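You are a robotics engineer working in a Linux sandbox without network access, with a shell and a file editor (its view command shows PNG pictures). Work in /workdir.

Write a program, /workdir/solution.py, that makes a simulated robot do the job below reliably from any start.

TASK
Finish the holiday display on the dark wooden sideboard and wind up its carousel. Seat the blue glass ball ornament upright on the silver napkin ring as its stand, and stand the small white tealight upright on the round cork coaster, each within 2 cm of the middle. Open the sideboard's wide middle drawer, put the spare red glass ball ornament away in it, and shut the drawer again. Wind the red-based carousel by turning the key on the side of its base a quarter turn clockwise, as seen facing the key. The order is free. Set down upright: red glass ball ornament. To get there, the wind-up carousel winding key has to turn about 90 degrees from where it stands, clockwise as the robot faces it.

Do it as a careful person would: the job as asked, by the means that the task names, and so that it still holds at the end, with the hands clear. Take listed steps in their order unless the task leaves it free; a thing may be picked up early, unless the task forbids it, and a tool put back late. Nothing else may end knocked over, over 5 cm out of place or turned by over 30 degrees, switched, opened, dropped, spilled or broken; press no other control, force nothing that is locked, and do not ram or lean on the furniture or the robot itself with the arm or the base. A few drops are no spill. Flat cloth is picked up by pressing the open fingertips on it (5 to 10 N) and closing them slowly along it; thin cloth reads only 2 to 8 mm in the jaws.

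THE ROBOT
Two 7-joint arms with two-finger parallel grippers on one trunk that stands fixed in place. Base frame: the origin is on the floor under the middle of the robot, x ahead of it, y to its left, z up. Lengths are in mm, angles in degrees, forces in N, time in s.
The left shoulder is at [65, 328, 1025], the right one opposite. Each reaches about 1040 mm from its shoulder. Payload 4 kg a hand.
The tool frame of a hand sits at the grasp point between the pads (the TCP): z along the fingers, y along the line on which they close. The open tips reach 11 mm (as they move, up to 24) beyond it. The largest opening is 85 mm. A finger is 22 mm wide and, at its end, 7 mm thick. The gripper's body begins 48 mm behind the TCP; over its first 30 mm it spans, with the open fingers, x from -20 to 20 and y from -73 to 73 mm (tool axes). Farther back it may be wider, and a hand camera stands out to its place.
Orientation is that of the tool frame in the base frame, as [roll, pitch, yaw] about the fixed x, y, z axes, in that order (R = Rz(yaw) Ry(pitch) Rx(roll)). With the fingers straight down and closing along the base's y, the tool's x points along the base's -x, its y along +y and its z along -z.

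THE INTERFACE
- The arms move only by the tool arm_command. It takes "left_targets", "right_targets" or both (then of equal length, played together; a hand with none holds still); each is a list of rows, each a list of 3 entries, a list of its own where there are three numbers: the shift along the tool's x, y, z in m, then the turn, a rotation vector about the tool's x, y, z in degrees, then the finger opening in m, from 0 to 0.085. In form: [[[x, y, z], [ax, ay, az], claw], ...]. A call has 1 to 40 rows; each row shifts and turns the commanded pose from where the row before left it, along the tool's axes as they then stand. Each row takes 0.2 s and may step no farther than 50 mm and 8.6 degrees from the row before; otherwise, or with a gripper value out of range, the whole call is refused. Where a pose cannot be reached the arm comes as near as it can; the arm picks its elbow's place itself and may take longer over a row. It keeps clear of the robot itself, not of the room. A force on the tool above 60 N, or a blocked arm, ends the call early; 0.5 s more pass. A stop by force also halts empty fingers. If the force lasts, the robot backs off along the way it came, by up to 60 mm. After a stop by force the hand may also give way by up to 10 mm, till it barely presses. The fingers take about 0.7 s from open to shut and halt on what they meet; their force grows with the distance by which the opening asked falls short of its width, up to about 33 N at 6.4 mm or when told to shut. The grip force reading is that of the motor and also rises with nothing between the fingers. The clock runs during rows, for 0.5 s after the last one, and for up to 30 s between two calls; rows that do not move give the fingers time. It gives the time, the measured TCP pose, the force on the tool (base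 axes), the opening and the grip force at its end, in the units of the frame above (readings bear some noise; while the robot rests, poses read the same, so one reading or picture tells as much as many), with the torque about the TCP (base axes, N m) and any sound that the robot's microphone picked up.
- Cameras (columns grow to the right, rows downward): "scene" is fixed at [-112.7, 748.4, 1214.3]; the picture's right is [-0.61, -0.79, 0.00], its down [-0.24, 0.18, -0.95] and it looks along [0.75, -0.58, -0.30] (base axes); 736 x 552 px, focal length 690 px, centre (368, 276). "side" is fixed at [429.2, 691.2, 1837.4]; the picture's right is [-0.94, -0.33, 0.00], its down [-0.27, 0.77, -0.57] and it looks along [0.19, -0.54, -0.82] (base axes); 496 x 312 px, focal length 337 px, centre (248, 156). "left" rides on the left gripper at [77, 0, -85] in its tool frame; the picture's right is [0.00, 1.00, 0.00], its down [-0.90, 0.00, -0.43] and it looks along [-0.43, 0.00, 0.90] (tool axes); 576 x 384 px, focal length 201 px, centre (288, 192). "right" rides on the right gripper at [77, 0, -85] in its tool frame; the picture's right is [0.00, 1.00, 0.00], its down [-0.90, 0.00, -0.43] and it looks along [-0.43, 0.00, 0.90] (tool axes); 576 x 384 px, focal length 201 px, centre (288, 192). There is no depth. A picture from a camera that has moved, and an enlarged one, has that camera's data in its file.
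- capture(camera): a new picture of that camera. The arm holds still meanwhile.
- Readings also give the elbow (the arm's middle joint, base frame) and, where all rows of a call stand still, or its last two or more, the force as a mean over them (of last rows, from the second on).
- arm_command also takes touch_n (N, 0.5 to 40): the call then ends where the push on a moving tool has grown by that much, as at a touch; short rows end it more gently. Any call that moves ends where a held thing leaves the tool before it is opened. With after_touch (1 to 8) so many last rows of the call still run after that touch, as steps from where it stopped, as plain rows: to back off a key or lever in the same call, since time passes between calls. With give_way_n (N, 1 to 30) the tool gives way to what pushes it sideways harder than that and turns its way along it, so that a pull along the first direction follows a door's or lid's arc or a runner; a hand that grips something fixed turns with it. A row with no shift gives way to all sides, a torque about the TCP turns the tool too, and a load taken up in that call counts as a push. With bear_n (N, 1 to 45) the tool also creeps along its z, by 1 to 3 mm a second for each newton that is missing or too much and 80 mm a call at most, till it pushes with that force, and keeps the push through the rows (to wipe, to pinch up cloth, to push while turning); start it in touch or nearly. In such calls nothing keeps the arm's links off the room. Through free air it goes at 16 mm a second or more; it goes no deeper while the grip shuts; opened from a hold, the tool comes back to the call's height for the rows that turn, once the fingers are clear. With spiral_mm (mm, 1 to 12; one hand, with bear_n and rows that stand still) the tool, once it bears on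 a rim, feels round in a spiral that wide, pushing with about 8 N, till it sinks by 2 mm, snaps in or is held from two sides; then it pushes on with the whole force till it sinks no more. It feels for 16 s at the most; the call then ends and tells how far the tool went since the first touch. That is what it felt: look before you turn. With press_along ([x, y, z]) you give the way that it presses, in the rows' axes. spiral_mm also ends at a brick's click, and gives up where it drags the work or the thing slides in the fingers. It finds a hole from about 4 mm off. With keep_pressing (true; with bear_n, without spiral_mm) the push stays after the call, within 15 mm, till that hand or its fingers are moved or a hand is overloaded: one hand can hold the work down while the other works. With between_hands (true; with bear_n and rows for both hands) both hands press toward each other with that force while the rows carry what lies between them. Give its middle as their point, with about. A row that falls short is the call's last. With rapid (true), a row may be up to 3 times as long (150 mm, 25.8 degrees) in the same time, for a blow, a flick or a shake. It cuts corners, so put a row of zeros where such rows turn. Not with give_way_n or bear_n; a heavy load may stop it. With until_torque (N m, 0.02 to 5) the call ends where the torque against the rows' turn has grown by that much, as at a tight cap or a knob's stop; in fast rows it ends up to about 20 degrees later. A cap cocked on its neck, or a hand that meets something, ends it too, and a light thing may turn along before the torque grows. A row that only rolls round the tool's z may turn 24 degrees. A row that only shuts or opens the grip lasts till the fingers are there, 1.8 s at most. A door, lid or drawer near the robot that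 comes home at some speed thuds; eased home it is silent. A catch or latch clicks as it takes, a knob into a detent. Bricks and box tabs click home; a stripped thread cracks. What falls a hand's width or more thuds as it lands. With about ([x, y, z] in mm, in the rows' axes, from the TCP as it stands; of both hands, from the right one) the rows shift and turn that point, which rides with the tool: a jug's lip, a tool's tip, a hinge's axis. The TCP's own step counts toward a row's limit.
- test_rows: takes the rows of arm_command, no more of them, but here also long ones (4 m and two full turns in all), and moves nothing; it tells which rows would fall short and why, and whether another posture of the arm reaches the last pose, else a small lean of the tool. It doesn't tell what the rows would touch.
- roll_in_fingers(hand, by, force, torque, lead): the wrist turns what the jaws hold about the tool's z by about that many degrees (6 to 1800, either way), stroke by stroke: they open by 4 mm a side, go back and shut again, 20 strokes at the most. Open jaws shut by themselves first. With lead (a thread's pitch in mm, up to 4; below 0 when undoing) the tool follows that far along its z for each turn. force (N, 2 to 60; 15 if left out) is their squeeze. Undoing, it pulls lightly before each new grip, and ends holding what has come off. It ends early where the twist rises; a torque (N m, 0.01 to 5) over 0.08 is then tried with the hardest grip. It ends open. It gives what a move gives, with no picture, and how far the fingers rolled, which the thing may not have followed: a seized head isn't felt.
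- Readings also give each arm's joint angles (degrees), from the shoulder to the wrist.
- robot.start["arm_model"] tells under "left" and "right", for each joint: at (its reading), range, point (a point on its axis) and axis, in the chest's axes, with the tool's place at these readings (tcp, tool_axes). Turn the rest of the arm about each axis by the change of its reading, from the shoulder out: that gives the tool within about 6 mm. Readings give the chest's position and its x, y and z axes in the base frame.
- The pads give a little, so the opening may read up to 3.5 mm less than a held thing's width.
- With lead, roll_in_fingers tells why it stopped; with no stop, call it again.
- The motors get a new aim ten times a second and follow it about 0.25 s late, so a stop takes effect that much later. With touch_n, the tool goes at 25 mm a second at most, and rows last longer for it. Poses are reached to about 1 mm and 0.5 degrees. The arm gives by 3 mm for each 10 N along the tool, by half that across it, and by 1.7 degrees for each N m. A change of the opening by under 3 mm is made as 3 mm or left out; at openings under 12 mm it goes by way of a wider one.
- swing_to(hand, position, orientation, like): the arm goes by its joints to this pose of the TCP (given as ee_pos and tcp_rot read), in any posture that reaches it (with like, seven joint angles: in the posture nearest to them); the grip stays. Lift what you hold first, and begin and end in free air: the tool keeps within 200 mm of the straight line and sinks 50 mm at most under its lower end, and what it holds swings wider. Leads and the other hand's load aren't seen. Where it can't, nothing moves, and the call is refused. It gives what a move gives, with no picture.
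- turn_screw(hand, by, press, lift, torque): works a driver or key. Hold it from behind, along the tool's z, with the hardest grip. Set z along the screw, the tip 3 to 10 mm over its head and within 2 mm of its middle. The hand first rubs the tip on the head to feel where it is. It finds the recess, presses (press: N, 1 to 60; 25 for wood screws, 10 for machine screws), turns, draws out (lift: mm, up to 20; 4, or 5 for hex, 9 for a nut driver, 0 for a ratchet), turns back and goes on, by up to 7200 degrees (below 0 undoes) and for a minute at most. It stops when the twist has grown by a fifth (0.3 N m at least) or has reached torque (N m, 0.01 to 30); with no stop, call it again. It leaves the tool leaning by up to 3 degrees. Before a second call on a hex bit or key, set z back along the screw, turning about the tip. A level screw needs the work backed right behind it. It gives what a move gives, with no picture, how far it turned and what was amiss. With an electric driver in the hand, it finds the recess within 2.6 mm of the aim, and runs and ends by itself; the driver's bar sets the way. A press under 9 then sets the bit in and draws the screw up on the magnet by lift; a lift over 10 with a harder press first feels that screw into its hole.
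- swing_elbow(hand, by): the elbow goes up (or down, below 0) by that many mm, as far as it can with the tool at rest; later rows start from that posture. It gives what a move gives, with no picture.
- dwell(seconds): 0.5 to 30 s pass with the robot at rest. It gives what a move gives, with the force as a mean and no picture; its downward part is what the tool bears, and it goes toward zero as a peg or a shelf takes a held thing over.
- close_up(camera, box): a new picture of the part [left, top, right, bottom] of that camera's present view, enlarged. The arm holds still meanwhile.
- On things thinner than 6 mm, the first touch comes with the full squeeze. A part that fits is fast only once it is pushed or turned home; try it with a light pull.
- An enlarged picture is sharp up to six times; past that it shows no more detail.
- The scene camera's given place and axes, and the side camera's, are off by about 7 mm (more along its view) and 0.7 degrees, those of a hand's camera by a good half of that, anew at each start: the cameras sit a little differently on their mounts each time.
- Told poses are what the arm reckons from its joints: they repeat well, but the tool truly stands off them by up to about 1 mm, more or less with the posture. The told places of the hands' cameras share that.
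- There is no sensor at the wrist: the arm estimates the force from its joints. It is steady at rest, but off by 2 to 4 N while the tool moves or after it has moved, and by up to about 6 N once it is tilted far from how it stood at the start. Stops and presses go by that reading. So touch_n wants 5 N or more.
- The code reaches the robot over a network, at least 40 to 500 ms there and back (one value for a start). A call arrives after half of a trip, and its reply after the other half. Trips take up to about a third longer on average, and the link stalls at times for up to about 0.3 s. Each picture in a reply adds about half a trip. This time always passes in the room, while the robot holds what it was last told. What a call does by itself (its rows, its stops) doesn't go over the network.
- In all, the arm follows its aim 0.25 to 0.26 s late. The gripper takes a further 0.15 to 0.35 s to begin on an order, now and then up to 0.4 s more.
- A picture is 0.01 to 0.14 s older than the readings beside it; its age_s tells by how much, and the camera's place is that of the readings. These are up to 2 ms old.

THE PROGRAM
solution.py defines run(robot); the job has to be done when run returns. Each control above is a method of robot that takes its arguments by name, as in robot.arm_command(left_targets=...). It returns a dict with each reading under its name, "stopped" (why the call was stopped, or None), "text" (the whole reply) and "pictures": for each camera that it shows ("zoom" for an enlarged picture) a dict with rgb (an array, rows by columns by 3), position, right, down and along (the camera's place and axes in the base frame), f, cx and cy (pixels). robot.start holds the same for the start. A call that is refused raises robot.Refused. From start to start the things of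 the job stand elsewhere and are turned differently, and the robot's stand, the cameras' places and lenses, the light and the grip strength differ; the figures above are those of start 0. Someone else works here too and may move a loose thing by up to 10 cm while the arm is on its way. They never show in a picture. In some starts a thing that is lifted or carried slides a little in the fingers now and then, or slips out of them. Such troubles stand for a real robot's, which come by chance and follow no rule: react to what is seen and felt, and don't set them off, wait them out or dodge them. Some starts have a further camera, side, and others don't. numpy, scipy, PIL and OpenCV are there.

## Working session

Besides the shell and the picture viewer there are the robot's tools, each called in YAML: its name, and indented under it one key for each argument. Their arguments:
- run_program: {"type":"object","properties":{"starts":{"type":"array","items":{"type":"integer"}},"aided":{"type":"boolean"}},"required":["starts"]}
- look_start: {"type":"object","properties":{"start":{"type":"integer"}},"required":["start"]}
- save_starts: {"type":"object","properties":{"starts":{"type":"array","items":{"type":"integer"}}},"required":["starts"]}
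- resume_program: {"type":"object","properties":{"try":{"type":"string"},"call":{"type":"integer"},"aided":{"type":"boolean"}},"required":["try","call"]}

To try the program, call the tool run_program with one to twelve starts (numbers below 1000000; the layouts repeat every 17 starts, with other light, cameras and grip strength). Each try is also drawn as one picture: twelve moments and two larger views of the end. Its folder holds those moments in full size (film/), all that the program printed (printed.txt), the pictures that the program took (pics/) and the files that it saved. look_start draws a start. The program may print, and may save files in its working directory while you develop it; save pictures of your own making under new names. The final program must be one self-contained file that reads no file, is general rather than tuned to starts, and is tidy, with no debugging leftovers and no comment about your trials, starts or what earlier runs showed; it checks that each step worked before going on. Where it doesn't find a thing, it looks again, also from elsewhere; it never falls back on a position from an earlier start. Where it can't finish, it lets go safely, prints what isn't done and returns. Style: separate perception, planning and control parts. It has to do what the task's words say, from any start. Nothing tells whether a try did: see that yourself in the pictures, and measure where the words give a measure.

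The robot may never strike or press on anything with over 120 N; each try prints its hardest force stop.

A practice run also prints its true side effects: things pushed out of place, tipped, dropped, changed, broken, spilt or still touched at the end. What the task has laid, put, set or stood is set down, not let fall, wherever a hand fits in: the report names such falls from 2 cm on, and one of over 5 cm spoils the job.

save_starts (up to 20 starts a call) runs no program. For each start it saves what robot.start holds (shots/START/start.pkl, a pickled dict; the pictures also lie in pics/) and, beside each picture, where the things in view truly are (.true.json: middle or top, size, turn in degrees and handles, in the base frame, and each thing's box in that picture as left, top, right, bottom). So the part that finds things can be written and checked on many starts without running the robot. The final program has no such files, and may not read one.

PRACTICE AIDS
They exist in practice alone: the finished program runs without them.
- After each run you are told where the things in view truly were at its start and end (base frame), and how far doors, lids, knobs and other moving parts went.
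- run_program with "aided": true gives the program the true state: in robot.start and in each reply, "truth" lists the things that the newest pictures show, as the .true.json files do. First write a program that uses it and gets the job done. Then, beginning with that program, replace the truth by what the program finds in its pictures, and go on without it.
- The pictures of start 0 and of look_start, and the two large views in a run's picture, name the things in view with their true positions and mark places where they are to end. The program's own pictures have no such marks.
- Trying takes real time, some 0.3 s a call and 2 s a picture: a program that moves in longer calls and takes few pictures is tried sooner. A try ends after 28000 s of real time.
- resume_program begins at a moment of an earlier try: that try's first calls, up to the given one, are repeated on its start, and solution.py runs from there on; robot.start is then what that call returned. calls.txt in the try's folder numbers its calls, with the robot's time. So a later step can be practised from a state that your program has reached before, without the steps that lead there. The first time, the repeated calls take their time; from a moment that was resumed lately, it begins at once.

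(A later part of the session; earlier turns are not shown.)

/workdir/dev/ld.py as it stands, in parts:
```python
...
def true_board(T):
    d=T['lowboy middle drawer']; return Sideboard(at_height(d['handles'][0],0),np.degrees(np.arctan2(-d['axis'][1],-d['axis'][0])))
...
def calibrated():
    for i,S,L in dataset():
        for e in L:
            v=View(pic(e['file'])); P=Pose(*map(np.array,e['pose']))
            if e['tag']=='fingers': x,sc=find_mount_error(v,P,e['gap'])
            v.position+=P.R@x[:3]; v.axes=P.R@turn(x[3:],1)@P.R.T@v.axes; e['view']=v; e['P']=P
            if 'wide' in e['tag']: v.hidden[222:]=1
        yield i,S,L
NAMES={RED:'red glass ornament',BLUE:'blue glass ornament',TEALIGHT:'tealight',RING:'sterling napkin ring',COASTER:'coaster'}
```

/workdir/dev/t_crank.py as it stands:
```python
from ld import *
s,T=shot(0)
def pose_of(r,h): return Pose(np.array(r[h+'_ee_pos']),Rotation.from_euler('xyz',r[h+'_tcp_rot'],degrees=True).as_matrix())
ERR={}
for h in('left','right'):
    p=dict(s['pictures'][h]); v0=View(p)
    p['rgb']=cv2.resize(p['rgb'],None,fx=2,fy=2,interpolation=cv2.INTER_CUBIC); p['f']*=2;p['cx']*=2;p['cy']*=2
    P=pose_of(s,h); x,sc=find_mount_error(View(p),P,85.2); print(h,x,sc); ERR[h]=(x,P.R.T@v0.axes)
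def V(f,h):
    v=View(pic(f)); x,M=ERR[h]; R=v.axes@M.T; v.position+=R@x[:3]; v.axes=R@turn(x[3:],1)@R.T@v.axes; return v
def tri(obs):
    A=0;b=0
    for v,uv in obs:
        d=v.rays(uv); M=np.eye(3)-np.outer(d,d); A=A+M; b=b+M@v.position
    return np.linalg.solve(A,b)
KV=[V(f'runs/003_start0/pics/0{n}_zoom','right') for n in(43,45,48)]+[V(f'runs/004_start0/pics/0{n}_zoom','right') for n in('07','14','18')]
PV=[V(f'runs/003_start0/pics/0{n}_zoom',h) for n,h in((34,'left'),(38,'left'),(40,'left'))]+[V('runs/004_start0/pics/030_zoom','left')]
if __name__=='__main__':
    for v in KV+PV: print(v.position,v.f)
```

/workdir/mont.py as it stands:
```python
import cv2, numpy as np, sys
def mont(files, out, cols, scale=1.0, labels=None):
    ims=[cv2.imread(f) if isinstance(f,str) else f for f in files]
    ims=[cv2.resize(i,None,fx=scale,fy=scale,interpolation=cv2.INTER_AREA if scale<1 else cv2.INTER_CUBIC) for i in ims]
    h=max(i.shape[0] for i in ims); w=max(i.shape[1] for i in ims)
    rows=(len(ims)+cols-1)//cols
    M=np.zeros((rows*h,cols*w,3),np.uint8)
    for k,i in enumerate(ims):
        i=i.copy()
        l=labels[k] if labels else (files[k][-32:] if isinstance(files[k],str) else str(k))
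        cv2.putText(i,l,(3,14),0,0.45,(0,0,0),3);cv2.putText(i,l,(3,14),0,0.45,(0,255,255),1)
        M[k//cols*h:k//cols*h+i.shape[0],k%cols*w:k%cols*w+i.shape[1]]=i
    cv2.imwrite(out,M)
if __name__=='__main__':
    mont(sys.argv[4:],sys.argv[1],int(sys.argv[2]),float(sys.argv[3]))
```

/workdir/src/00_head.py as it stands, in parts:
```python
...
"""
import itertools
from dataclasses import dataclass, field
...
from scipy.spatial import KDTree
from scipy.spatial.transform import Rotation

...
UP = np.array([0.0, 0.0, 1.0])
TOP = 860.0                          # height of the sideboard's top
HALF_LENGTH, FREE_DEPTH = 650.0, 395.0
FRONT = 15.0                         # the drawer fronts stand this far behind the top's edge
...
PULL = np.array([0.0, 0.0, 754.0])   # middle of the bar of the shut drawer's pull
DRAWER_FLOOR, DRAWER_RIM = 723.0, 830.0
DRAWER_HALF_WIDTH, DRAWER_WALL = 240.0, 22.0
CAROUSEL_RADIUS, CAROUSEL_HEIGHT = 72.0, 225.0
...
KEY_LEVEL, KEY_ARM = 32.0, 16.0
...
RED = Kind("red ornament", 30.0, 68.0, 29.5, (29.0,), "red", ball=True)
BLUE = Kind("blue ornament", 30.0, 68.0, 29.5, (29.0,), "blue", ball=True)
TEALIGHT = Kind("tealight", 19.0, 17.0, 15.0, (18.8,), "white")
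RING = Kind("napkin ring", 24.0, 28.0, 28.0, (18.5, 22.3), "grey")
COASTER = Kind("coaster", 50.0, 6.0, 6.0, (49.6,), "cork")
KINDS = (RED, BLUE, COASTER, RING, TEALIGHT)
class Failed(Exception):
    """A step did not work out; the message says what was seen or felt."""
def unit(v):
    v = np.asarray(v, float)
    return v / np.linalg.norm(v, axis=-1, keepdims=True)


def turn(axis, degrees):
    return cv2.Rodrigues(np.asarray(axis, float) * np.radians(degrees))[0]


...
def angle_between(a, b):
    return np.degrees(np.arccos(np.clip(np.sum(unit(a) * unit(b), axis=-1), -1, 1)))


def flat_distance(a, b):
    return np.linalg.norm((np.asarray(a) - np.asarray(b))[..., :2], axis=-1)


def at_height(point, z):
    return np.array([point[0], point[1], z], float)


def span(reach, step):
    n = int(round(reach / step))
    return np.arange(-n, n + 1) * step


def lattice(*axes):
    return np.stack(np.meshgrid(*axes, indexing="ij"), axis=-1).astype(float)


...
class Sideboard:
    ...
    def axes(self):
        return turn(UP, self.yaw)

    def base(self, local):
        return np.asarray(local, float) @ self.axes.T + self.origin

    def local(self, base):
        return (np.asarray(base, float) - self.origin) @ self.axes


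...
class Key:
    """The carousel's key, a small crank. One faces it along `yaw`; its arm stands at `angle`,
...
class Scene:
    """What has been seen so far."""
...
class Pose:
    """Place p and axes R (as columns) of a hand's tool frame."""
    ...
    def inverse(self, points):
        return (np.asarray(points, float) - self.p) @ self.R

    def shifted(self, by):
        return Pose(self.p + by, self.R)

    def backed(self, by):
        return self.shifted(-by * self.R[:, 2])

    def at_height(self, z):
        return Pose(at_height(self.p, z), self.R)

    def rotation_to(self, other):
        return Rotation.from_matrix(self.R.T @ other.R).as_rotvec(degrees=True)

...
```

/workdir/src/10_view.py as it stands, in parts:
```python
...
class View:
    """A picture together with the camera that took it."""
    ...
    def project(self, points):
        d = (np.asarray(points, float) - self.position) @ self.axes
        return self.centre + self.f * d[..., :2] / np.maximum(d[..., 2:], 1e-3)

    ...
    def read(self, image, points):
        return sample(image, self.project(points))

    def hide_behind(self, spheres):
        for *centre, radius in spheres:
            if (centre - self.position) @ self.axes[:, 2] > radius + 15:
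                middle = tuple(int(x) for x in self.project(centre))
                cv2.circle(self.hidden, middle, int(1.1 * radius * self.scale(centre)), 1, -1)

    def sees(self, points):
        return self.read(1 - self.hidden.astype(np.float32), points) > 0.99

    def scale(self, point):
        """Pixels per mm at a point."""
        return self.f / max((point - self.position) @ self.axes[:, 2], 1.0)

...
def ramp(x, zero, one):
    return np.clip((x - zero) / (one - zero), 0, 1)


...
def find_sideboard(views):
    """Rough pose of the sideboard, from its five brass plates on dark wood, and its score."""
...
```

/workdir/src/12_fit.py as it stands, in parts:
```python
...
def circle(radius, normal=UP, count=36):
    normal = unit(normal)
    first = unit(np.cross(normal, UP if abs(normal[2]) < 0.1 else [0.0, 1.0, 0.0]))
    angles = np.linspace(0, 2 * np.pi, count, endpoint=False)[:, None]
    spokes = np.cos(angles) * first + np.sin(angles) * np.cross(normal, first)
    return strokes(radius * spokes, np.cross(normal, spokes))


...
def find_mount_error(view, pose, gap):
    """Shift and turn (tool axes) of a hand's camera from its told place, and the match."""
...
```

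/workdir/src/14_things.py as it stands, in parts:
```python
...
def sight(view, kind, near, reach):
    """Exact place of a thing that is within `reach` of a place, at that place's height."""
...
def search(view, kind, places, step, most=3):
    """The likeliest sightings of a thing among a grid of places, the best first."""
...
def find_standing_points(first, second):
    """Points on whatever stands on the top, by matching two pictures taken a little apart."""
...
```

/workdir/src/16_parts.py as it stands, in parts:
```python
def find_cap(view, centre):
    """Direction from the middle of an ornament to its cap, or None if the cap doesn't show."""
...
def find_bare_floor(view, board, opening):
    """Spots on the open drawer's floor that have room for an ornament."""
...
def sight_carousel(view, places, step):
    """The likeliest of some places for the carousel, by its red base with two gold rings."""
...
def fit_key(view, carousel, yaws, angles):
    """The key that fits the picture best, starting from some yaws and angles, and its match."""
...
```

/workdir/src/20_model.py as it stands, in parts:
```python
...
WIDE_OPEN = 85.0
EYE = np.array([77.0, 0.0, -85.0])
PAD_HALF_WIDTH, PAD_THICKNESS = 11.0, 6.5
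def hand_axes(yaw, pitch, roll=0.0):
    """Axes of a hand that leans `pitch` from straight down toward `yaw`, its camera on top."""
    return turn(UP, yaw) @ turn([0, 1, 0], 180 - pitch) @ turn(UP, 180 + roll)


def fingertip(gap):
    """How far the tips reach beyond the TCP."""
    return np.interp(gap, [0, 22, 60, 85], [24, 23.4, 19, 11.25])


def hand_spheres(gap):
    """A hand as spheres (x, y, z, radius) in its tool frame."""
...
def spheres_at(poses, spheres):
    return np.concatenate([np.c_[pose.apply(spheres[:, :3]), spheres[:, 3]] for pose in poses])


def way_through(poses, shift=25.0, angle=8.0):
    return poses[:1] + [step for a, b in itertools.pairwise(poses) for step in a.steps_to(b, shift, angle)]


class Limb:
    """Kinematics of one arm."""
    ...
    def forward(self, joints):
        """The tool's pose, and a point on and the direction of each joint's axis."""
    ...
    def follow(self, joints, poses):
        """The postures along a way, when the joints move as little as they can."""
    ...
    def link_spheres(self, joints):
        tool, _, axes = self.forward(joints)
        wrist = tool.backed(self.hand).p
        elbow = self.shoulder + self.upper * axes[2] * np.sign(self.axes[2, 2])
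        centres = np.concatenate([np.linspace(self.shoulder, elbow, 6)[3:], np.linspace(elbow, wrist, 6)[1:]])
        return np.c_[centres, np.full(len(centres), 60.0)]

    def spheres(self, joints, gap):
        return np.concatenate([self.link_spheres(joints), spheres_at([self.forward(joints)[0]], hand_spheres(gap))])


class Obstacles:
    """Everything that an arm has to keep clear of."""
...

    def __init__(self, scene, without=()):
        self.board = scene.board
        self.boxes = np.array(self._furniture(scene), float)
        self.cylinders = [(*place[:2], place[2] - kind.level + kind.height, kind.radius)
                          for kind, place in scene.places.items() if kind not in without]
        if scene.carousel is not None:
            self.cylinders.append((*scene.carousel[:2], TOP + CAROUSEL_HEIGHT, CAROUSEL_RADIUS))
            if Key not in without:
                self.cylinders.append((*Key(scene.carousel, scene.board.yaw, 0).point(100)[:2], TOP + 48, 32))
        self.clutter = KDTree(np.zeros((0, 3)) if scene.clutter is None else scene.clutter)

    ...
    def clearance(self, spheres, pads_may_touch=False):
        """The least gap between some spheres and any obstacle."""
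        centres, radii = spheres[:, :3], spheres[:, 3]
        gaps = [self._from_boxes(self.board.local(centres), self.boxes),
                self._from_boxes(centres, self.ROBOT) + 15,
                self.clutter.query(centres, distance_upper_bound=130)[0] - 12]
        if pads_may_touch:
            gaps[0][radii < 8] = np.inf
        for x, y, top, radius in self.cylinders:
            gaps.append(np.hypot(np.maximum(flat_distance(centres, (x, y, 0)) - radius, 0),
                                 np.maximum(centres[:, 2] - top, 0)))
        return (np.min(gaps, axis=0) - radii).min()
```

View /workdir/runs/004_start0/film.png

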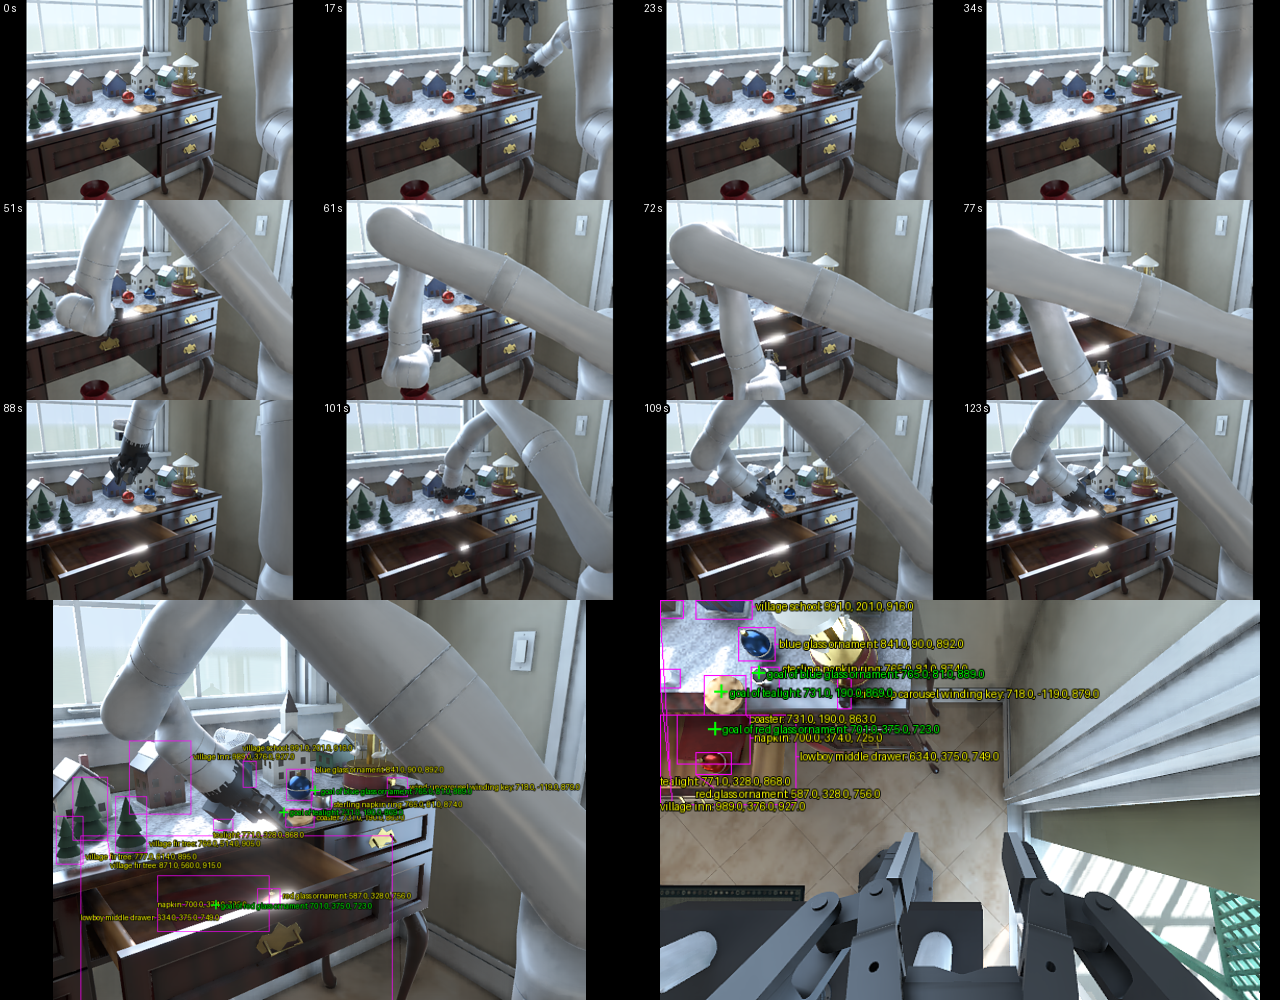

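```bash
cd /workdir && python3 - <<'E'
s=open('src/20_model.py').read()
s=s.replace('''    def __init__(self, scene, without=()):
        self.board = scene.board''','''    def __init__(self, scene, without=(), other_arm=None):
        self.board, self.other_arm = scene.board, other_arm''')
s=s.replace('''        for x, y, top, radius in self.cylinders:''','''        if self.other_arm is not None:
            gaps.append((cdist(centres, self.other_arm[:, :3]) - self.other_arm[:, 3]).min(axis=1))
        for x, y, top, radius in self.cylinders:''')
open('src/20_model.py','w').write(s)
s=open('src/00_head.py').read()
s=s.replace("from scipy.spatial.transform","from scipy.spatial.distance import cdist\nfrom scipy.spatial.transform")
open('src/00_head.py','w').write(s)
s=open('src/14_things.py').read()
s=s.rstrip('\n')+'''


def find_clutter(scene, first, second):
    """Columns of points for all that stands on the top and is not a thing of the job."""
    points = find_standing_points(first, second)
    points = points[np.abs(scene.board.local(points)[:, 0] - FREE_DEPTH / 2) < FREE_DEPTH / 2 - 10]
    known = [(place, kind.radius) for kind, place in scene.places.items()]
    if scene.carousel is not None:
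        known += [(scene.carousel, CAROUSEL_RADIUS), (Key(scene.carousel, scene.board.yaw, 0).point(100), 40)]
    for place, radius in known:
        points = points[flat_distance(points, place) > radius + 12]
    tops = np.unique(np.round(points / 8), axis=0) * 8
    columns = (tops[:, None] - np.arange(0, 200, 8)[:, None] * UP).reshape(-1, 3)
    return np.unique(columns[columns[:, 2] >= TOP], axis=0)


'''
open('src/14_things.py','w').write(s)
E
cat > src/24_plan.py <<'E'
HOVER = 80.0
PULL_GAP, KEY_GAP = 22.0, 50.0
REST = {"left": Pose(np.array([400.0, 460.0, 1250.0]), hand_axes(0, 30)),
        "right": Pose(np.array([400.0, -380.0, 1250.0]), hand_axes(0, 30))}


@dataclass
class Plan:
    """Poses for one hand to go through in straight lines, and the arm's posture at the first."""
    side: str
    gap: float
    poses: list
    cost: float
    posture: np.ndarray = None


def open_gap(kind):
    return 2 * kind.radius + 17


def load_spheres(kind):
    """A hand together with the thing that it holds."""
    return np.vstack([hand_spheres(2 * kind.radius), [0, 0, 0 if kind.ball else 12, kind.radius]])


def grasp_pose(kind, place, R):
    """A ball is held at its middle, a low thing with the pads' lowest corners just off the ground."""
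    if kind.ball:
        return Pose(place - 1.5 * UP, R)
    tip = fingertip(2 * kind.radius)
    lowest = tip * R[2, 2] - PAD_HALF_WIDTH * abs(R[2, 0])
    return Pose(at_height(place - R @ [-3, 0, tip - 6], place[2] - kind.level + 2.5 - lowest), R)


def key_pose(key, R, angle, back=False):
    """The hand with a corner of its right pad behind the knob at an angle, or with its left pad
    ahead of it. The pad lies on top of the knob at first and slips round to its side."""
    radius, arm = 12.4, np.radians(angle)
    around = np.radians(np.interp(angle, [15, 75], [0, 90]))
    right = KEY_ARM * np.cos(arm) + radius * np.sin(around) - np.interp(angle, [0, 15], [4, 0])
    up = -KEY_ARM * np.sin(arm) + radius * np.cos(around) - np.interp(angle, [70, 85], [0, 3])
    if back:
        right += KEY_GAP - 2 * radius
    return Pose(key.point(114, right, up) - R @ [-PAD_HALF_WIDTH, KEY_GAP / 2, fingertip(KEY_GAP)], R)


def cramped(clearance):
    """Cost of working this close to an obstacle."""
    return np.inf if clearance < 0 else 12 * ramp(clearance, 28, 0) ** 2


class Planner:
    def __init__(self, scene, arms):
        self.scene, self.arms = scene, arms

    def _obstacles(self, side):
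        other = next(arm for arm in self.arms.values() if arm.side != side)
        resting = other.limb.postures(REST[other.side], 0)[0]
        return Obstacles(self.scene, other_arm=other.limb.spheres(resting, WIDE_OPEN))

    def _drafts(self, gap, poses, cost):
        for side, arm in self.arms.items():
            stretch = arm.limb.stretch(poses)
            if stretch < 1 and cost < np.inf:
                yield Plan(side, gap, poses, cost + 3 * stretch ** 2 + 0.6 * arm.resting)

    def _strain(self, arm, joints, way, obstacles):
        """Cost of following a way from a posture: joints near their ends, a straight wrist, a long swing."""
        postures = arm.limb.follow(joints, way)
        margin = arm.limb.margin(postures)
        links = np.concatenate([arm.limb.link_spheres(posture) for posture in postures[::2]])
        if margin < 2 or obstacles.clearance(links) < 20:
            return np.inf
        straight = ramp(np.abs(postures[:, 5]).min(), 24, 4) if len(way) > 1 else 0
        return 3 * ramp(margin, 14, 2) ** 2 + 3 * straight ** 2 + np.abs(joints - arm.joints).max() / 200

    def _complete(self, drafts, count=5):
        """The best few of some drafts, each with the posture that suits it best."""
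        obstacles = {side: self._obstacles(side) for side in self.arms}
        plans = []
        for plan in itertools.islice(drafts, 40):
            arm, way = self.arms[plan.side], way_through(plan.poses, 60, 14)
            options = [(self._strain(arm, joints, way, obstacles[plan.side]) + (swivel / 55) ** 2, joints)
                       for swivel in span(45, 22.5) for joints in arm.limb.postures(way[0], swivel)]
            strain, plan.posture = min(options, key=lambda option: option[0], default=(np.inf, None))
            plan.cost += strain
            if strain < np.inf:
                plans.append(plan)
            if len(plans) == count:
                break
        return by_cost(plans)

    def rest(self, side):
        return self._complete([Plan(side, WIDE_OPEN, [REST[side]], 0.0)])

    def views(self, target, radius, yaw, slope, distance):
        """Plans to see the surroundings of a target from about a distance, along a yaw and down a slope."""
        wanted = hand_axes(yaw, 90 - slope)[:, 2]
        spare = max(24 - np.degrees(np.arctan(radius / distance)), 0)
        drafts = []
        for aside, pitch in itertools.product(span(75, 15), range(12, 73, 6)):
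            R = hand_axes(yaw + aside, pitch)
            for below, farther in itertools.product({6 - spare, 6, 6 + spare}, (1.0, 1.25, 1.6)):
                sightline = R @ turn([0, -1, 0], below)[:, 2]
                cost = (angle_between(sightline, wanted) / 14) ** 2 + (aside / 45) ** 2 + 4 * (farther - 1)
                drafts += self._drafts(WIDE_OPEN, [Pose(target - farther * distance * sightline - R @ EYE, R)], cost)
        obstacles, hand = Obstacles(self.scene), hand_spheres(WIDE_OPEN)
        return self._complete(draft for draft in by_cost(drafts)
                              if obstacles.clearance(spheres_at(draft.poses, hand)) > 35)

    def pulls(self, opening):
        """Plans to pinch the drawer's pull from above and below, and to slide the drawer."""
        board = self.scene.board
        bar = board.base(PULL - [self.scene.opening, 0, 0])
        travel = (self.scene.opening - opening) * board.axes[:, 0]
        obstacles, hand = Obstacles(self.scene), hand_spheres(PULL_GAP)
        drafts = []
        for dip, slant, roll in itertools.product((10, 15, 20, 25), span(50, 10), (-90, 90)):
            dipped = board.axes @ turn([0, 1, 0], dip)
            R = dipped @ hand_axes(slant, 90, roll)
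            overhang = (PULL_GAP / 2 + PAD_THICKNESS) * np.sin(np.radians(dip))
            bite = (FRONT - 1.5 - overhang) / dipped[:, 0].dot(board.axes[:, 0])
            corner = PAD_HALF_WIDTH * abs(np.sin(np.radians(slant)))
            grip = Pose(bar + (bite - corner) * dipped[:, 0], R).backed(fingertip(0))
            poses = [grip.backed(60), grip, grip.shifted(travel), grip.shifted(travel).backed(25)]
            room = obstacles.clearance(spheres_at([grip], hand), pads_may_touch=True)
            drafts += self._drafts(PULL_GAP, poses, cramped(room + 10) + (dip / 18) ** 2 + (slant / 45) ** 2)
        return self._complete(by_cost(drafts), count=8)

    def key_pushes(self, key, goal):
        """Plans to come down on the knob and to push it round to an angle."""
        obstacles, hand = Obstacles(self.scene, without=(Key,)), hand_spheres(KEY_GAP)
        drafts = []
        for pitch in range(33, 61, 3):
            first, last = (key_pose(key, hand_axes(key.yaw, pitch), angle) for angle in (key.angle, goal))
            room = obstacles.clearance(spheres_at([first, last], hand), pads_may_touch=True)
            drafts += self._drafts(KEY_GAP, [first.backed(70), first, last],
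                                   cramped(room) / 4 + ((pitch - 50) / 15) ** 2)
        return self._complete(by_cost(drafts))

    def transfers(self, kind, goals):
        """Plans to pick a thing up from above and to set it down at one of some places."""
        obstacles, hand = Obstacles(self.scene, without=(kind,)), hand_spheres(open_gap(kind))

        def ends(places, pitch):
            drafts = []
            for place, aside in itertools.product(places, span(100, 10)):
                pose = grasp_pose(kind, place, hand_axes(self.scene.board.yaw + aside, pitch))
                above = pose.at_height(max(pose.p[2], TOP) + HOVER)
                room = obstacles.clearance(spheres_at(way_through([pose, above], 50), hand), pads_may_touch=True)
                drafts += self._drafts(open_gap(kind), [above, pose, above], cramped(room) + (aside / 90) ** 2)
            return by_cost(drafts)

        drafts = []
        for pitch in range(25, 61, 5):
            picks, puts = ends([self.scene.places[kind]], pitch), ends(goals, pitch)
            for side in self.arms:
                best = [[end for end in options if end.side == side][:12] for options in (picks, puts)]
                pairs = [Plan(side, pick.gap, pick.poses + put.poses,
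                              pick.cost + put.cost + ((pitch - 42) / 18) ** 2 + effort(pick.poses[0], put.poses[0]))
                         for pick, put in itertools.product(*best)]
                drafts += by_cost(pairs)[:3]
        return self._complete(by_cost(drafts), count=8)

    def carry(self, kind, start, end):
        """The lowest way, up and across, that takes a held thing clear of everything to above a pose."""
        obstacles, load = Obstacles(self.scene, without=(kind,)), load_spheres(kind)
        lowest = max(start.p[2], end.p[2])
        ways = [[start.at_height(z), end.at_height(z)] for z in np.arange(lowest, max(lowest, TOP) + 150, 6)]
        rooms = np.array([obstacles.clearance(spheres_at(way_through(way, 15), load)) for way in ways])
        return ways[np.argmax(np.minimum(rooms, 10))]

    def peek(self, arm, kind, stand, over):
        """A pose near `over` from which the camera sees a stand past the thing in the hand."""
        obstacles, load = Obstacles(self.scene, without=(kind,)), load_spheres(kind)
        rim = self.scene.places[stand] + circle(stand.radius + 4, UP, 16)[:, 0]

        def cost(pose):
            rays, centres = unit(pose.inverse(rim) - EYE), load[:, :3] - EYE
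            hidden = (np.linalg.norm(np.cross(rays[:, None], centres), axis=2) < load[:, 3]) & (rays @ centres.T > 30)
            return (30 * hidden.any(axis=1).mean() + 20 * ramp(self.scene.board.local(pose.p)[0], 45, 15)
                    + 20 * ramp(obstacles.clearance(spheres_at([pose], load)), 10, -5)
                    + 30 * arm.limb.stretch([pose]) ** 8
                    + (flat_distance(arm.pose.p, pose.p) + 2 * flat_distance(pose.p, over.p)) / 100)

        return min((over.shifted(offset) for radius in (60, 80, 100, 125)
                    for offset in circle(radius, UP, 24)[:, 0]), key=cost)

    def routes(self, arm, goal):
        """Series of postures through which an arm can swing to a posture, the quickest first."""
        limb, start, obstacles = arm.limb, arm.joints, self._obstacles(arm.side)

        def nearest(pose, joints):
            found = [posture for swivel in span(45, 15) for posture in limb.postures(pose, swivel)]
            return sorted(found, key=lambda posture: np.linalg.norm(posture - joints))[:1]

        def above(joints):
            pose = limb.forward(joints)[0]
            return [nearest(pose.at_height(z).shifted(-back * self.scene.board.axes[:, 0]), joints)
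                    for z, back in ((pose.p[2] + 80, 0), (TOP + 170, 0), (TOP + 300, 0), (TOP + 300, 80))
                    if z > pose.p[2]]

        @functools.cache
        def clear(first, second):
            postures = np.linspace(first, second, 3 + int(np.abs(np.subtract(first, second)).max() / 4))
            rooms = [obstacles.clearance(limb.spheres(posture, arm.gap)) for posture in postures]
            track = np.array([limb.forward(posture)[0].p for posture in postures])
            astray = cdist(track, np.linspace(track[0], track[-1], 20)).min(axis=1).max()
            return (min(rooms) >= min(30, rooms[0] - 4, rooms[-1] - 4) and astray < 185
                    and track[:, 2].min() > track[[0, -1], 2].min() - 42)

        routes = [first + middle + last + [goal] for first in [[]] + above(start)
                  for middle in ([], nearest(REST[arm.side], np.zeros(7))) for last in [[]] + above(goal)]
        routes.sort(key=lambda route: sum(25 + np.abs(np.diff([start] + route, axis=0)).max(axis=1)))
        return (route for route in routes
                if all(clear(tuple(a), tuple(b)) for a, b in itertools.pairwise([start] + route)))


def by_cost(plans):
    return sorted(plans, key=lambda plan: plan.cost)


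def effort(start, end):
    return np.linalg.norm(end.p - start.p) / 400 + (np.linalg.norm(start.rotation_to(end)) / 80) ** 2


E
cat > src/30_control.py <<'E'
# ======================================================================================
# Control
# ======================================================================================

class Arm:
    """One arm with its fingers and its camera."""
    MOST_ROWS = 40

    def __init__(self, robot, side):
        self.robot, self.side, self.reading = robot, side, robot.start
        self.limb = Limb(robot.start, side)
        self.gap, self.resting = WIDE_OPEN, False
        self.mount_error = np.zeros(6)
        self._camera = View(robot.start["pictures"][side])
        self._camera.position, self._camera.axes = (self.pose.inverse(self._camera.position),
                                                    self.pose.R.T @ self._camera.axes)

    def _read(self, name):
        return np.array(self.reading[f"{self.side}_{name}"], float)

    @property
    def pose(self):
        return Pose(self._read("ee_pos"), Rotation.from_euler("xyz", self._read("tcp_rot"), degrees=True).as_matrix())

    @property
    def joints(self):
        return self._read("joint angles")

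    @property
    def squeeze(self):
        return float(self._read("finger_force"))

    @property
    def holds(self):
        return self.squeeze > 3 and self._read("finger_gap") > self.gap + 1.2

    def _call(self, control, **arguments):
        try:
            self.reading = {**self.reading, **getattr(self.robot, control)(**arguments)}
        except self.robot.Refused as refusal:
            raise Failed(f"{control} was refused: {refusal}") from refusal
        return self.reading

    def _rows(self, poses, shift, angle):
        return [[(a.inverse(b.p) / 1000).tolist(), a.rotation_to(b).tolist(), self.gap / 1000]
                for a, b in itertools.pairwise(way_through([self.pose] + poses, shift, angle))]

    def _play(self, rows, **options):
        """Run rows; False if they were stopped."""
        for first in range(0, len(rows), self.MOST_ROWS):
            targets = {f"{self.side}_targets": rows[first:first + self.MOST_ROWS]}
            if self._call("arm_command", **targets, **options)["stopped"]:
                return False
        return True

    def can_follow(self, poses):
        rows = self._rows(poses, 100, 30)[:self.MOST_ROWS]
        return not rows or "fall short" not in self.robot.test_rows(**{f"{self.side}_targets": rows})["text"]

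    def feel(self, poses, shift, **options):
        """Go through poses as far as the options allow; True if nothing ended the move early."""
        return self._play(self._rows(poses, shift, 5.0), **options)

    def move(self, poses, shift=16.0, **options):
        if not self.feel(poses, shift, **options):
            raise Failed(f"the {self.side} hand was {self.reading['stopped']}")
        if np.linalg.norm(self.pose.p - poses[-1].p) > 6:
            raise Failed(f"the {self.side} hand fell short of its aim")

    def grip(self, gap):
        if gap != self.gap:
            self.gap = gap
            self._play([[[0, 0, 0], [0, 0, 0], gap / 1000]])

    def swing(self, posture, pose=None):
        pose = pose or self.limb.forward(posture)[0]
        self.resting = False
        self._call("swing_to", hand=self.side, position=pose.p.tolist(), like=posture.tolist(),
                   orientation=Rotation.from_matrix(pose.R).as_euler("xyz", degrees=True).tolist())
        if self.reading["stopped"]:
            raise Failed(f"the {self.side} arm's swing ended early: {self.reading['stopped']}")

    def calibrate(self):
        """Find how the camera sits on its mount, from the look of the open fingers."""
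        picture = self._call("close_up", camera=self.side, box=[153, 180, 423, 360])["pictures"]["zoom"]
        error, match = find_mount_error(View(picture), self.pose, float(self._read("finger_gap")))
        if match > 0.5:
            self.mount_error = error

    def faces(self, target):
        """Whether a point is in the camera's view."""
        return bool(self._camera.sees(self.pose.inverse(target)))

    def look(self, target=None, radius=None):
        """A view from the hand's camera: all of it, or the surroundings of a target enlarged."""
        if target is None:
            view = View(self._call("capture", camera=self.side)["pictures"][self.side])
        else:
            point, size = self.pose.inverse(target) - self.mount_error[:3], np.array(self._camera.rgb.shape[1::-1])
            half = size * min(radius * self._camera.scale(point) / size[1], 0.5)
            middle = np.clip(self._camera.project(point), half, size - half)
            box = np.r_[middle - half, middle + half].tolist()
            view = View(self._call("close_up", camera=self.side, box=box)["pictures"]["zoom"])
        R = self.pose.R
        view.position += R @ self.mount_error[:3]
        view.axes = R @ turn(self.mount_error[3:], 1) @ R.T @ view.axes
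        view.hide_behind(spheres_at([self.pose], hand_spheres(self.gap)))
        return view


E
cat > src/40_job.py <<'E'
# ======================================================================================
# The job
# ======================================================================================

SURE = 0.42                  # least score of a sighting in a close-up
DRAWER_TRAVEL = 240.0
QUARTER_TURN = 90.0
OFF_MIDDLE, OFF_UPRIGHT = 10.0, 10.0
SEAT = {RING: 26.0, COASTER: 6.0}        # height of a thing's foot on each stand
# Where to look over the top: how far left of the robot, and turned by how much
LOOKOUTS = ((190, 0), (0, -25), (380, 25), (190, 45), (190, -45), (-200, 0), (620, 0))


class Worker:
    """Moves the arms about, looks for things and handles them."""

    def __init__(self, robot):
        self.robot = robot
        self.arms = {side: Arm(robot, side) for side in ("left", "right")}
        self.scene = Scene(self._find_sideboard())
        self.planner = Planner(self.scene, self.arms)

    # ---- getting about

    def _travel(self, plan):
        arm = self.arms[plan.side]
        if np.linalg.norm(arm.pose.p - plan.poses[0].p) > 2 or np.abs(arm.joints - plan.posture).max() > 10:
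            route = next(self.planner.routes(arm, plan.posture), None)
            if route is None:
                raise Failed(f"there is no clear way for the {arm.side} arm")
            for posture in route[:-1]:
                arm.swing(posture)
            arm.swing(plan.posture, plan.poses[0])
        arm.grip(plan.gap)

    def rest(self, but=None):
        for side, arm in self.arms.items():
            if side != but and not arm.resting:
                self._travel(self.planner.rest(side)[0])
                arm.resting = True
                if not arm.mount_error.any():
                    arm.calibrate()

    def begin(self, plans):
        """Bring an arm to the start of the first of some plans that it can follow."""
        trouble = Failed("no hand can get there")
        for plan in plans:
            self.rest(but=plan.side)
            try:
                self._travel(plan)
            except Failed as failure:
                trouble = failure
                continue
            if self.arms[plan.side].can_follow(plan.poses[1:]):
                return self.arms[plan.side], plan.poses
        raise trouble

    def face(self, target, radius, aside, slope, distance):
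        return self.begin(self.planner.views(target, radius, self.scene.board.yaw + aside, slope, distance))[0]

    # ---- looking

    def _find_sideboard(self):
        views = [View(self.robot.start["pictures"][name]) for name in ("scene", "left", "right")]
        board, score = find_sideboard(views)
        for arm in self.arms.values():
            if score < 1.0:
                arm.move([Pose(arm.pose.p + 40 * UP, turn([0, -1, 0], 20) @ arm.pose.R)])
                views += [arm.look(), View(self.robot.capture(camera="scene")["pictures"]["scene"])]
                board, score = find_sideboard(views)
        if score < 1.0:
            raise Failed("the sideboard was not found")
        return board

    def recognise(self, arm, kind, near, reach=10.0):
        """Check in a close-up that a thing is near a place, and note where exactly it is."""
        if not arm.faces(near):
            return False
        view = arm.look(near, 1.5 * kind.radius + 25)
        seen = sight(view, kind, near, reach)
        if seen.score < SURE:
            return False
        self.scene.places[kind] = seen.place
        self.scene.axes[kind] = find_cap(view, seen.place) if kind.ball else UP
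        return True

    def _lookouts(self):
        board = self.scene.board
        for left, aside in LOOKOUTS:
            y = np.clip(board.local(np.zeros(3))[1] + left, -450, 450)
            try:
                yield self.face(board.base([190, y, TOP]), 200, aside, 60, 420), y
            except Failed:
                continue

    def _top_grid(self, y, step, level):
        return self.scene.board.base(lattice(np.arange(10, 350, step), y + span(380, step), [TOP + level])[:, :, 0])

    def survey(self, kinds, needed):
        """Bring the places of things on the top up to date; look on until the needed ones are seen."""
        missing = list(kinds)
        for arm, y in self._lookouts():
            places = self.scene.places
            missing = [kind for kind in missing if not (kind in places and self.recognise(arm, kind, places[kind]))]
            tiles = [arm.look(self.scene.board.base([160, y + side, TOP]), 165) for side in (-140, 140) if missing]
            for kind in list(missing):
                found = [seen for tile in tiles for seen in search(tile, kind, self._top_grid(y, 2, kind.level), 2)]
                found.sort(key=lambda seen: -seen.score)
                if any(self.recognise(arm, kind, seen.place) for seen in found[:3]):
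                    missing.remove(kind)
            if not set(missing) & set(needed):
                return
        raise Failed("not found: " + ", ".join(kind.name for kind in missing if kind in needed))

    def map_top(self):
        """Find the carousel, and all else that is in the way on the top."""
        arm, y = next(self._lookouts())
        first = arm.look()
        arm.move([arm.pose.shifted(self.scene.board.axes @ [-25, 40, 0])])
        second = arm.look()
        self.scene.carousel = self._spot_carousel(arm, first, y)
        self.scene.clutter = find_clutter(self.scene, first, second)

    def _spot_carousel(self, arm, view, y):
        rough = sight_carousel(view, self._top_grid(y, 5, 0).reshape(-1, 3), 5)
        near = rough.place + lattice(span(30, 1.5), span(30, 1.5), [0]).reshape(-1, 3)
        seen = sight_carousel(arm.look(rough.place, 130), near, 1.5)
        return seen.place if seen.score > 0.3 else None

    def find_key(self):
        for arm, y in self._lookouts() if self.scene.carousel is None else ():
            self.scene.carousel = self._spot_carousel(arm, arm.look(), y)
            if self.scene.carousel is not None:
                break
        if self.scene.carousel is None:
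            raise Failed("the carousel was not found")
        for aside in (0, -35, 35):
            target = Key(self.scene.carousel, self.scene.board.yaw, 0).point(85)
            view = self.face(target, 65, aside, 42, 200).look(target, 65)
            near = self.scene.carousel + lattice(span(14, 1), span(14, 1), [0]).reshape(-1, 3)
            key, match = fit_key(view, sight_carousel(view, near, 1).place,
                                 self.scene.board.yaw + span(15, 1), np.arange(-135, 225, 6))
            if match > 0.35:
                self.scene.carousel = key.carousel
                return key
        raise Failed("the carousel's key was not found")

    def find_pull(self, reach):
        target = self.scene.board.base(PULL + [10 - self.scene.opening, 0, 5])
        for aside in (0, -35, 35):
            view = self.face(target, 60, aside, 38, 210).look(target, 45 + reach)
            seen = find_pull(view, self.scene.board, self.scene.opening, reach)
            if seen.score > SURE:
                return seen.place
        raise Failed("the drawer's pull was not found")

    def measure_opening(self):
        self.scene.opening = -self.scene.board.local(self.find_pull(20))[0]
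        return self.scene.opening

    def look_into_drawer(self):
        target = self.scene.board.base([-0.45 * self.scene.opening, 0, DRAWER_FLOOR])
        arm = self.face(target, 90, 0, 85, 400)
        return arm, arm.look(target, 210)

    # ---- handling

    def slide_drawer(self, opening):
        arm, (_, grip, _, _) = self.begin(self.planner.pulls(opening))
        inward = self.scene.board.axes[:, 0]
        arm.move([grip.backed(22)])
        try:
            arm.feel([grip], 3.0, touch_n=6)
            arm.grip(0.0)
            if not arm.holds:
                raise Failed("the fingers missed the drawer's pull")
            shut_at = arm.pose.p + self.scene.opening * inward
            for aim, shift, force in ((opening, 5.0, 30),) if opening else ((12, 5.0, 30), (-4, 1.2, 12)):
                arm.feel([arm.pose.shifted((self.scene.opening - aim) * inward)], shift, touch_n=force, give_way_n=10)
                self.scene.opening = (shut_at - arm.pose.p) @ inward
        finally:
            arm.grip(PULL_GAP)
            arm.move([arm.pose.backed(25)])

    def push_key(self, key, goal):
        """Push the knob most of the way round, then look and push by turns. Gives its angle."""
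        arm, (_, first, _) = self.begin(self.planner.key_pushes(key, goal))
        pushed = goal - 14
        way = [key_pose(key, first.R, angle) for angle in np.linspace(min(key.angle, pushed) - 18, pushed, 20)]
        arm.move([way[0].shifted(30 * UP)])
        try:
            arm.move(way, 4.0, touch_n=20)
            for _ in range(4):
                seen, match = fit_key(arm.look(key.point(95), 55), key.carousel, [key.yaw], goal + span(60, 3))
                if match < 0.25:
                    raise Failed("the key's knob is not where it was pushed")
                if abs(goal - seen.angle) < 3 or 0 < seen.angle - goal < 7:
                    break
                pushed += goal - seen.angle
                back = seen.angle > goal
                arm.move([key_pose(key, first.R, goal if back else min(pushed, goal + 25), back)], 1.5, touch_n=20)
        finally:
            between = key_pose(key, first.R, goal).shifted(12 * first.R[:, 1]).at_height(arm.pose.p[2])
            arm.move([between, between.shifted(45 * UP), between.shifted(45 * UP).backed(40)], 10.0)

    def pick_up(self, arm, kind, R):
        planned = self.scene.places[kind]
        if not self.recognise(arm, kind, planned):
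            raise Failed(f"the {kind.name} is no longer where it was seen")
        above, grasp = arm.pose, grasp_pose(kind, self.scene.places[kind], R)
        try:
            arm.move([grasp.shifted((kind.height - 10) * UP).shifted(10 * UP)])
            arm.move([grasp], 5.0, touch_n=8)
            arm.grip(2 * kind.radius - 4)
            if arm.squeeze < 7:
                arm.grip(arm.gap - 3)
            if not arm.holds:
                raise Failed(f"the fingers closed without the {kind.name}")
        except Failed:
            self.let_go(arm, kind, above.p[2])
            raise

    def carry(self, arm, kind, end):
        arm.move(self.planner.carry(kind, arm.pose, end), 14.0)
        if not arm.holds:
            raise Failed(f"the {kind.name} has left the fingers")

    def set_down(self, arm, kind, goal, R):
        """Lower a held thing upright onto a place, until it is felt to stand."""
        pose = grasp_pose(kind, goal, R)
        self.carry(arm, kind, pose.shifted(16 * UP))
        arm.move([pose.shifted(16 * UP)], 14.0)
        if not arm.holds or not self.recognise(arm, kind, goal + 16 * UP, 14.0):
            raise Failed(f"the {kind.name} is not seen in the fingers")
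        held, axis = arm.pose.inverse(self.scene.places[kind]), self.scene.axes[kind]
        if axis is not None and angle_between(axis, UP) > 4:
            R = turn(unit(np.cross(axis, UP)), min(angle_between(axis, UP), 20)) @ R
        pose = Pose(goal - R @ held, R)
        arm.move([pose.shifted(14 * UP)])
        for _ in range(3):
            before = arm.pose.p[2]
            touched = not arm.feel([pose.shifted(-7 * UP)], 1.4, touch_n=5)
            if not touched or arm.pose.p[2] < pose.p[2] + 2 or before - arm.pose.p[2] < 1.5:
                break
        self.scene.places[kind] = goal

    def let_go(self, arm, kind, height):
        arm.grip(open_gap(kind))
        arm.move([arm.pose.at_height(max(height, arm.pose.p[2] + 30))])

    def transfer(self, kind, goals, stand=None):
        """Move a thing to one of some places. If that fails on the way, put it back."""
        arm, (above, pick, _, over, put, _) = self.begin(self.planner.transfers(kind, goals))
        goal = min(goals, key=lambda place: flat_distance(place, put.p))
        self.pick_up(arm, kind, pick.R)
        origin = self.scene.places[kind]
        try:
            if stand:
                self.carry(arm, kind, self.planner.peek(arm, kind, stand, put.shifted(16 * UP)))
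                if not self.recognise(arm, stand, self.scene.places[stand]):
                    raise Failed(f"the {stand.name} is no longer where it was seen")
                goal = at_height(self.scene.places[stand], goal[2])
            self.set_down(arm, kind, goal, put.R)
        except Failed:
            if arm.holds:
                self.set_down(arm, kind, origin, pick.R)
            raise
        finally:
            self.let_go(arm, kind, max(above.p[2], over.p[2]))
        if not self.stands_at(arm, kind, goal):
            raise Failed(f"the {kind.name} does not stand upright where it was set down")

    def stands_at(self, arm, kind, place):
        if not self.recognise(arm, kind, place, 14.0) or self.scene.axes[kind] is None:
            return False
        return (flat_distance(self.scene.places[kind], place) < OFF_MIDDLE
                and angle_between(self.scene.axes[kind], UP) < OFF_UPRIGHT)


class Job:
    """The steps of the task. Each one checks its own result and may be tried again."""

    def __init__(self, robot):
        self.worker = Worker(robot)
        self.scene = self.worker.scene
        self.key_goal = None
        self.on_top = list(KINDS)

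    def get_bearings(self):
        self.scene.board.origin = at_height(self.worker.find_pull(30), 0)
        self.worker.survey(KINDS, KINDS)
        self.worker.map_top()

    def wind_carousel(self):
        key = self.worker.find_key()
        if self.key_goal is None:
            self.key_goal = key.angle + QUARTER_TURN
        if not 60 < self.key_goal < 135:
            raise Failed("the key stands where a finger cannot push it round")
        self.worker.push_key(key, self.key_goal)
        short = self.key_goal - self.worker.find_key().angle
        if abs(short) > 10:
            raise Failed(f"the key is {abs(short):.0f} degrees off its quarter turn")

    def stow_red(self):
        if self.scene.opening < DRAWER_TRAVEL - 30:
            self.worker.slide_drawer(DRAWER_TRAVEL)
            if self.worker.measure_opening() < DRAWER_TRAVEL - 30:
                raise Failed("the drawer did not open far enough")
        _, view = self.worker.look_into_drawer()
        spots = find_bare_floor(view, self.scene.board, self.scene.opening)
        self.worker.survey(self.on_top, [RED])
        middle = (FRONT + DRAWER_WALL - self.scene.opening) / 2
        ranks = np.abs(self.scene.board.local(spots)[:, 0] - middle) + flat_distance(spots, self.scene.places[RED]) / 8
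        self.worker.transfer(RED, list(spots[np.argsort(ranks)[:6]] + RED.level * UP))
        self.on_top.remove(RED)
        del self.scene.places[RED]

    def shut_drawer(self):
        if self.scene.opening > 4:
            self.worker.slide_drawer(0)
        if self.worker.measure_opening() > 4:
            raise Failed(f"the drawer stands {self.scene.opening:.0f} mm open")

    def stand_on(self, kind, stand):
        self.worker.survey(self.on_top, [kind, stand])
        self.worker.transfer(kind, [at_height(self.scene.places[stand], TOP + SEAT[stand] + kind.level)], stand)
        self.on_top.remove(stand)

    def do(self):
        steps = {"wind the carousel": self.wind_carousel,
                 "put the red ornament into the drawer": self.stow_red,
                 "shut the drawer": self.shut_drawer,
                 "stand the tealight on the coaster": lambda: self.stand_on(TEALIGHT, COASTER),
                 "seat the blue ornament on the ring": lambda: self.stand_on(BLUE, RING)}
        self.get_bearings()
        for name, step in steps.items():
            for _ in range(2):
                try:
                    step()
                    print("Done:", name)
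                    break
                except Failed as failure:
                    print(f"Trying to {name}: {failure}")
        self.worker.survey(self.on_top, [])
        self.worker.rest()


def run(robot):
    Job(robot).do()
E
sed -i 's/^import itertools/import functools\nimport itertools/' src/00_head.py
for f in src/*.py; do tail -c 3 $f | xxd | head -1; done
cat > dev/t_parts.py <<'E'
from ld import *
ims=[]
for i,S,L in calibrated():
    b=true_board(S); out=[]
    for e in L:
        v=e['view']
        if e['tag']=='wide':
            t=time.time(); s=sight_carousel(v,b.base(lattice(np.arange(10,350,5),-140+span(380,5),[TOP]).reshape(-1,3)),5); out.append((b.local(s.place)[:2],round(s.score,2),round(time.time()-t,1)))
        for k in(RED,BLUE):
            T={t['name']:t for t in e['truth']}
            if e['tag'] in(NAMES[k],'half') and NAMES[k] in T:
                s=sight(v,k,at_height(T[NAMES[k]]['centre'],TOP+k.level),8)
                if s.score>.42:
                    c=find_cap(v,s.place); out.append((e['tag'][0],None if c is None else round(angle_between(c,UP))))
    print(i,*out)
from t_crank import KV,PV
for v in KV:
    t=time.time(); c=sight_carousel(v,np.array([823,-115,TOP])+lattice(span(14,1),span(14,1),[0]).reshape(-1,3),1); print(c,fit_key(v,c.place,span(15,1),np.arange(-135,225,6)),time.time()-t)
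for v in PV:
    t=time.time(); print(find_pull(v,Sideboard(np.array([675.,350,0]),.5),0,30),time.time()-t)
E
python3 dev/t_parts.py | sed 's/np.float[0-9]*//g;s/array//g'
```

```text
2 (([ 135., -485.]), (0.47), 0.0) ('h', 7) ('h', 5) ('h', 6) ('r', 1) (([ 145., -510.]), (0.35), 0.1) ('h', 3) ('h', 3) ('h', 1) ('b', 1)
3 (([ 135., -485.]), (0.47), 0.0) ('h', 2) ('h', 1) ('h', 5) ('r', 1) (([ 145., -510.]), (0.27), 0.0) ('h', 6) ('h', 4) ('b', 1)
4 (([ 130., -490.]), (0.53), 0.0) ('h', 6) ('h', 6) ('r', 1) (([ 140., -510.]), (0.36), 0.0) ('h', 4) ('h', 3) ('h', 3) ('b', 1)
5 (([ 135., -490.]), (0.54), 0.0) ('h', 3) ('h', 6) ('r', 0) (([ 145., -510.]), (0.07), 0.0) ('h', 6) ('h', 3) ('h', 0) ('b', 2)
8 (([ 135., -490.]), (0.51), 0.0) ('h', 1) ('h', 3) ('h', 6) ('r', 2) (([115.,  20.]), (0.05), 0.0) ('h', 6) ('h', 1) ('b', 1)
9 (([ 125., -485.]), (0.21), 0.0) ('h', None) ('h', 8) ('r', 3) (([ 10., -65.]), (0.07), 0.0) ('h', 9) ('h', 2) ('h', 6) ('h', 0) ('b', 1)
10 (([ 130., -490.]), (0.47), 0.0) ('h', 1) ('h', 7) ('r', 1) (([ 145., -510.]), (0.07), 0.0) ('h', 9) ('h', None) ('b', 2)
11 (([ 130., -490.]), (0.51), 0.0) ('h', 2) ('h', None) ('h', None) ('r', 1) (([ 145., -515.]), (0.23), 0.0) ('h', 5) ('h', 10) ('b', 8)
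13 (([ 135., -490.]), (0.41), 0.0) ('h', 1) ('h', 4) ('h', 4) ('r', None) (([ 140., -515.]), (0.11), 0.0) ('h', 7) ('h', 6) ('h', None) ('b', 4)
left [ 4.  -2.4 -0.6  0.5 -0.  -0.1] 0.8161371361334467
right [ 1.9  0.2  2.8 -0.1  0.1  0.2] 0.8319320800330946
Sighting(place=([ 822., -122.,  860.]), score=(0.534347397541595)) (Key(carousel=([ 821.2, -124.4,  860. ]), yaw=(-0.7514058148556086), angle=(13.060944666243815)), 0.44825345979288117) 1.4067432880401611
Sighting(place=([ 819., -123.,  860.]), score=(0.1649636338087281)) (Key(carousel=([ 819.1, -121.6,  860. ]), yaw=(-0.3899520872644477), angle=(-1.3509722845167864)), 0.5269624052902963) 1.370619297027588
Sighting(place=([ 822., -122.,  860.]), score=(0.5756091588517809)) (Key(carousel=([ 820.6, -122.6,  860. ]), yaw=(5.564688011621964), angle=(-70.91117251465431)), 0.2515142769308301) 1.3601434230804443
Sighting(place=([ 822., -121.,  860.]), score=(0.03990772942010503)) (Key(carousel=([ 821.3, -125. ,  860. ]), yaw=(10.63382440044224), angle=(116.94312800504916)), 0.28183128055253504) 1.3581581115722656
Sighting(place=([ 822., -123.,  860.]), score=(0.017422234362904892)) (Key(carousel=([ 820.2, -123.5,  860. ]), yaw=(-1.2833835973588932), angle=(50.25258948508019)), 0.49553957643269575) 1.3653879165649414
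Sighting(place=([ 822., -121.,  860.]), score=(0.06709717738292291)) (Key(carousel=([ 822. , -121.7,  860. ]), yaw=(-10.207859650567318), angle=(95.63471572211171)), 0.1825403299968337) 1.3732738494873047
Sighting(place=([684.6, 374. , 754.2]), score=(0.7256118)) 0.06778788566589355
Sighting(place=([685. , 374. , 754.1]), score=(0.6675615)) 0.06342959403991699
Sighting(place=([684.7, 374.3, 754.2]), score=(0.6901545)) 0.06231355667114258
Sighting(place=([684.1, 375.2, 755.1]), score=(0.45444214)) 0.06205272674560547bash: xxd: command not found
bash: xxd: command not found
bash: xxd: command not found
bash: xxd: command not found
bash: xxd: command not found
bash: xxd: command not found
bash: xxd: command not found
bash: xxd: command not found
bash: xxd: command not found
```

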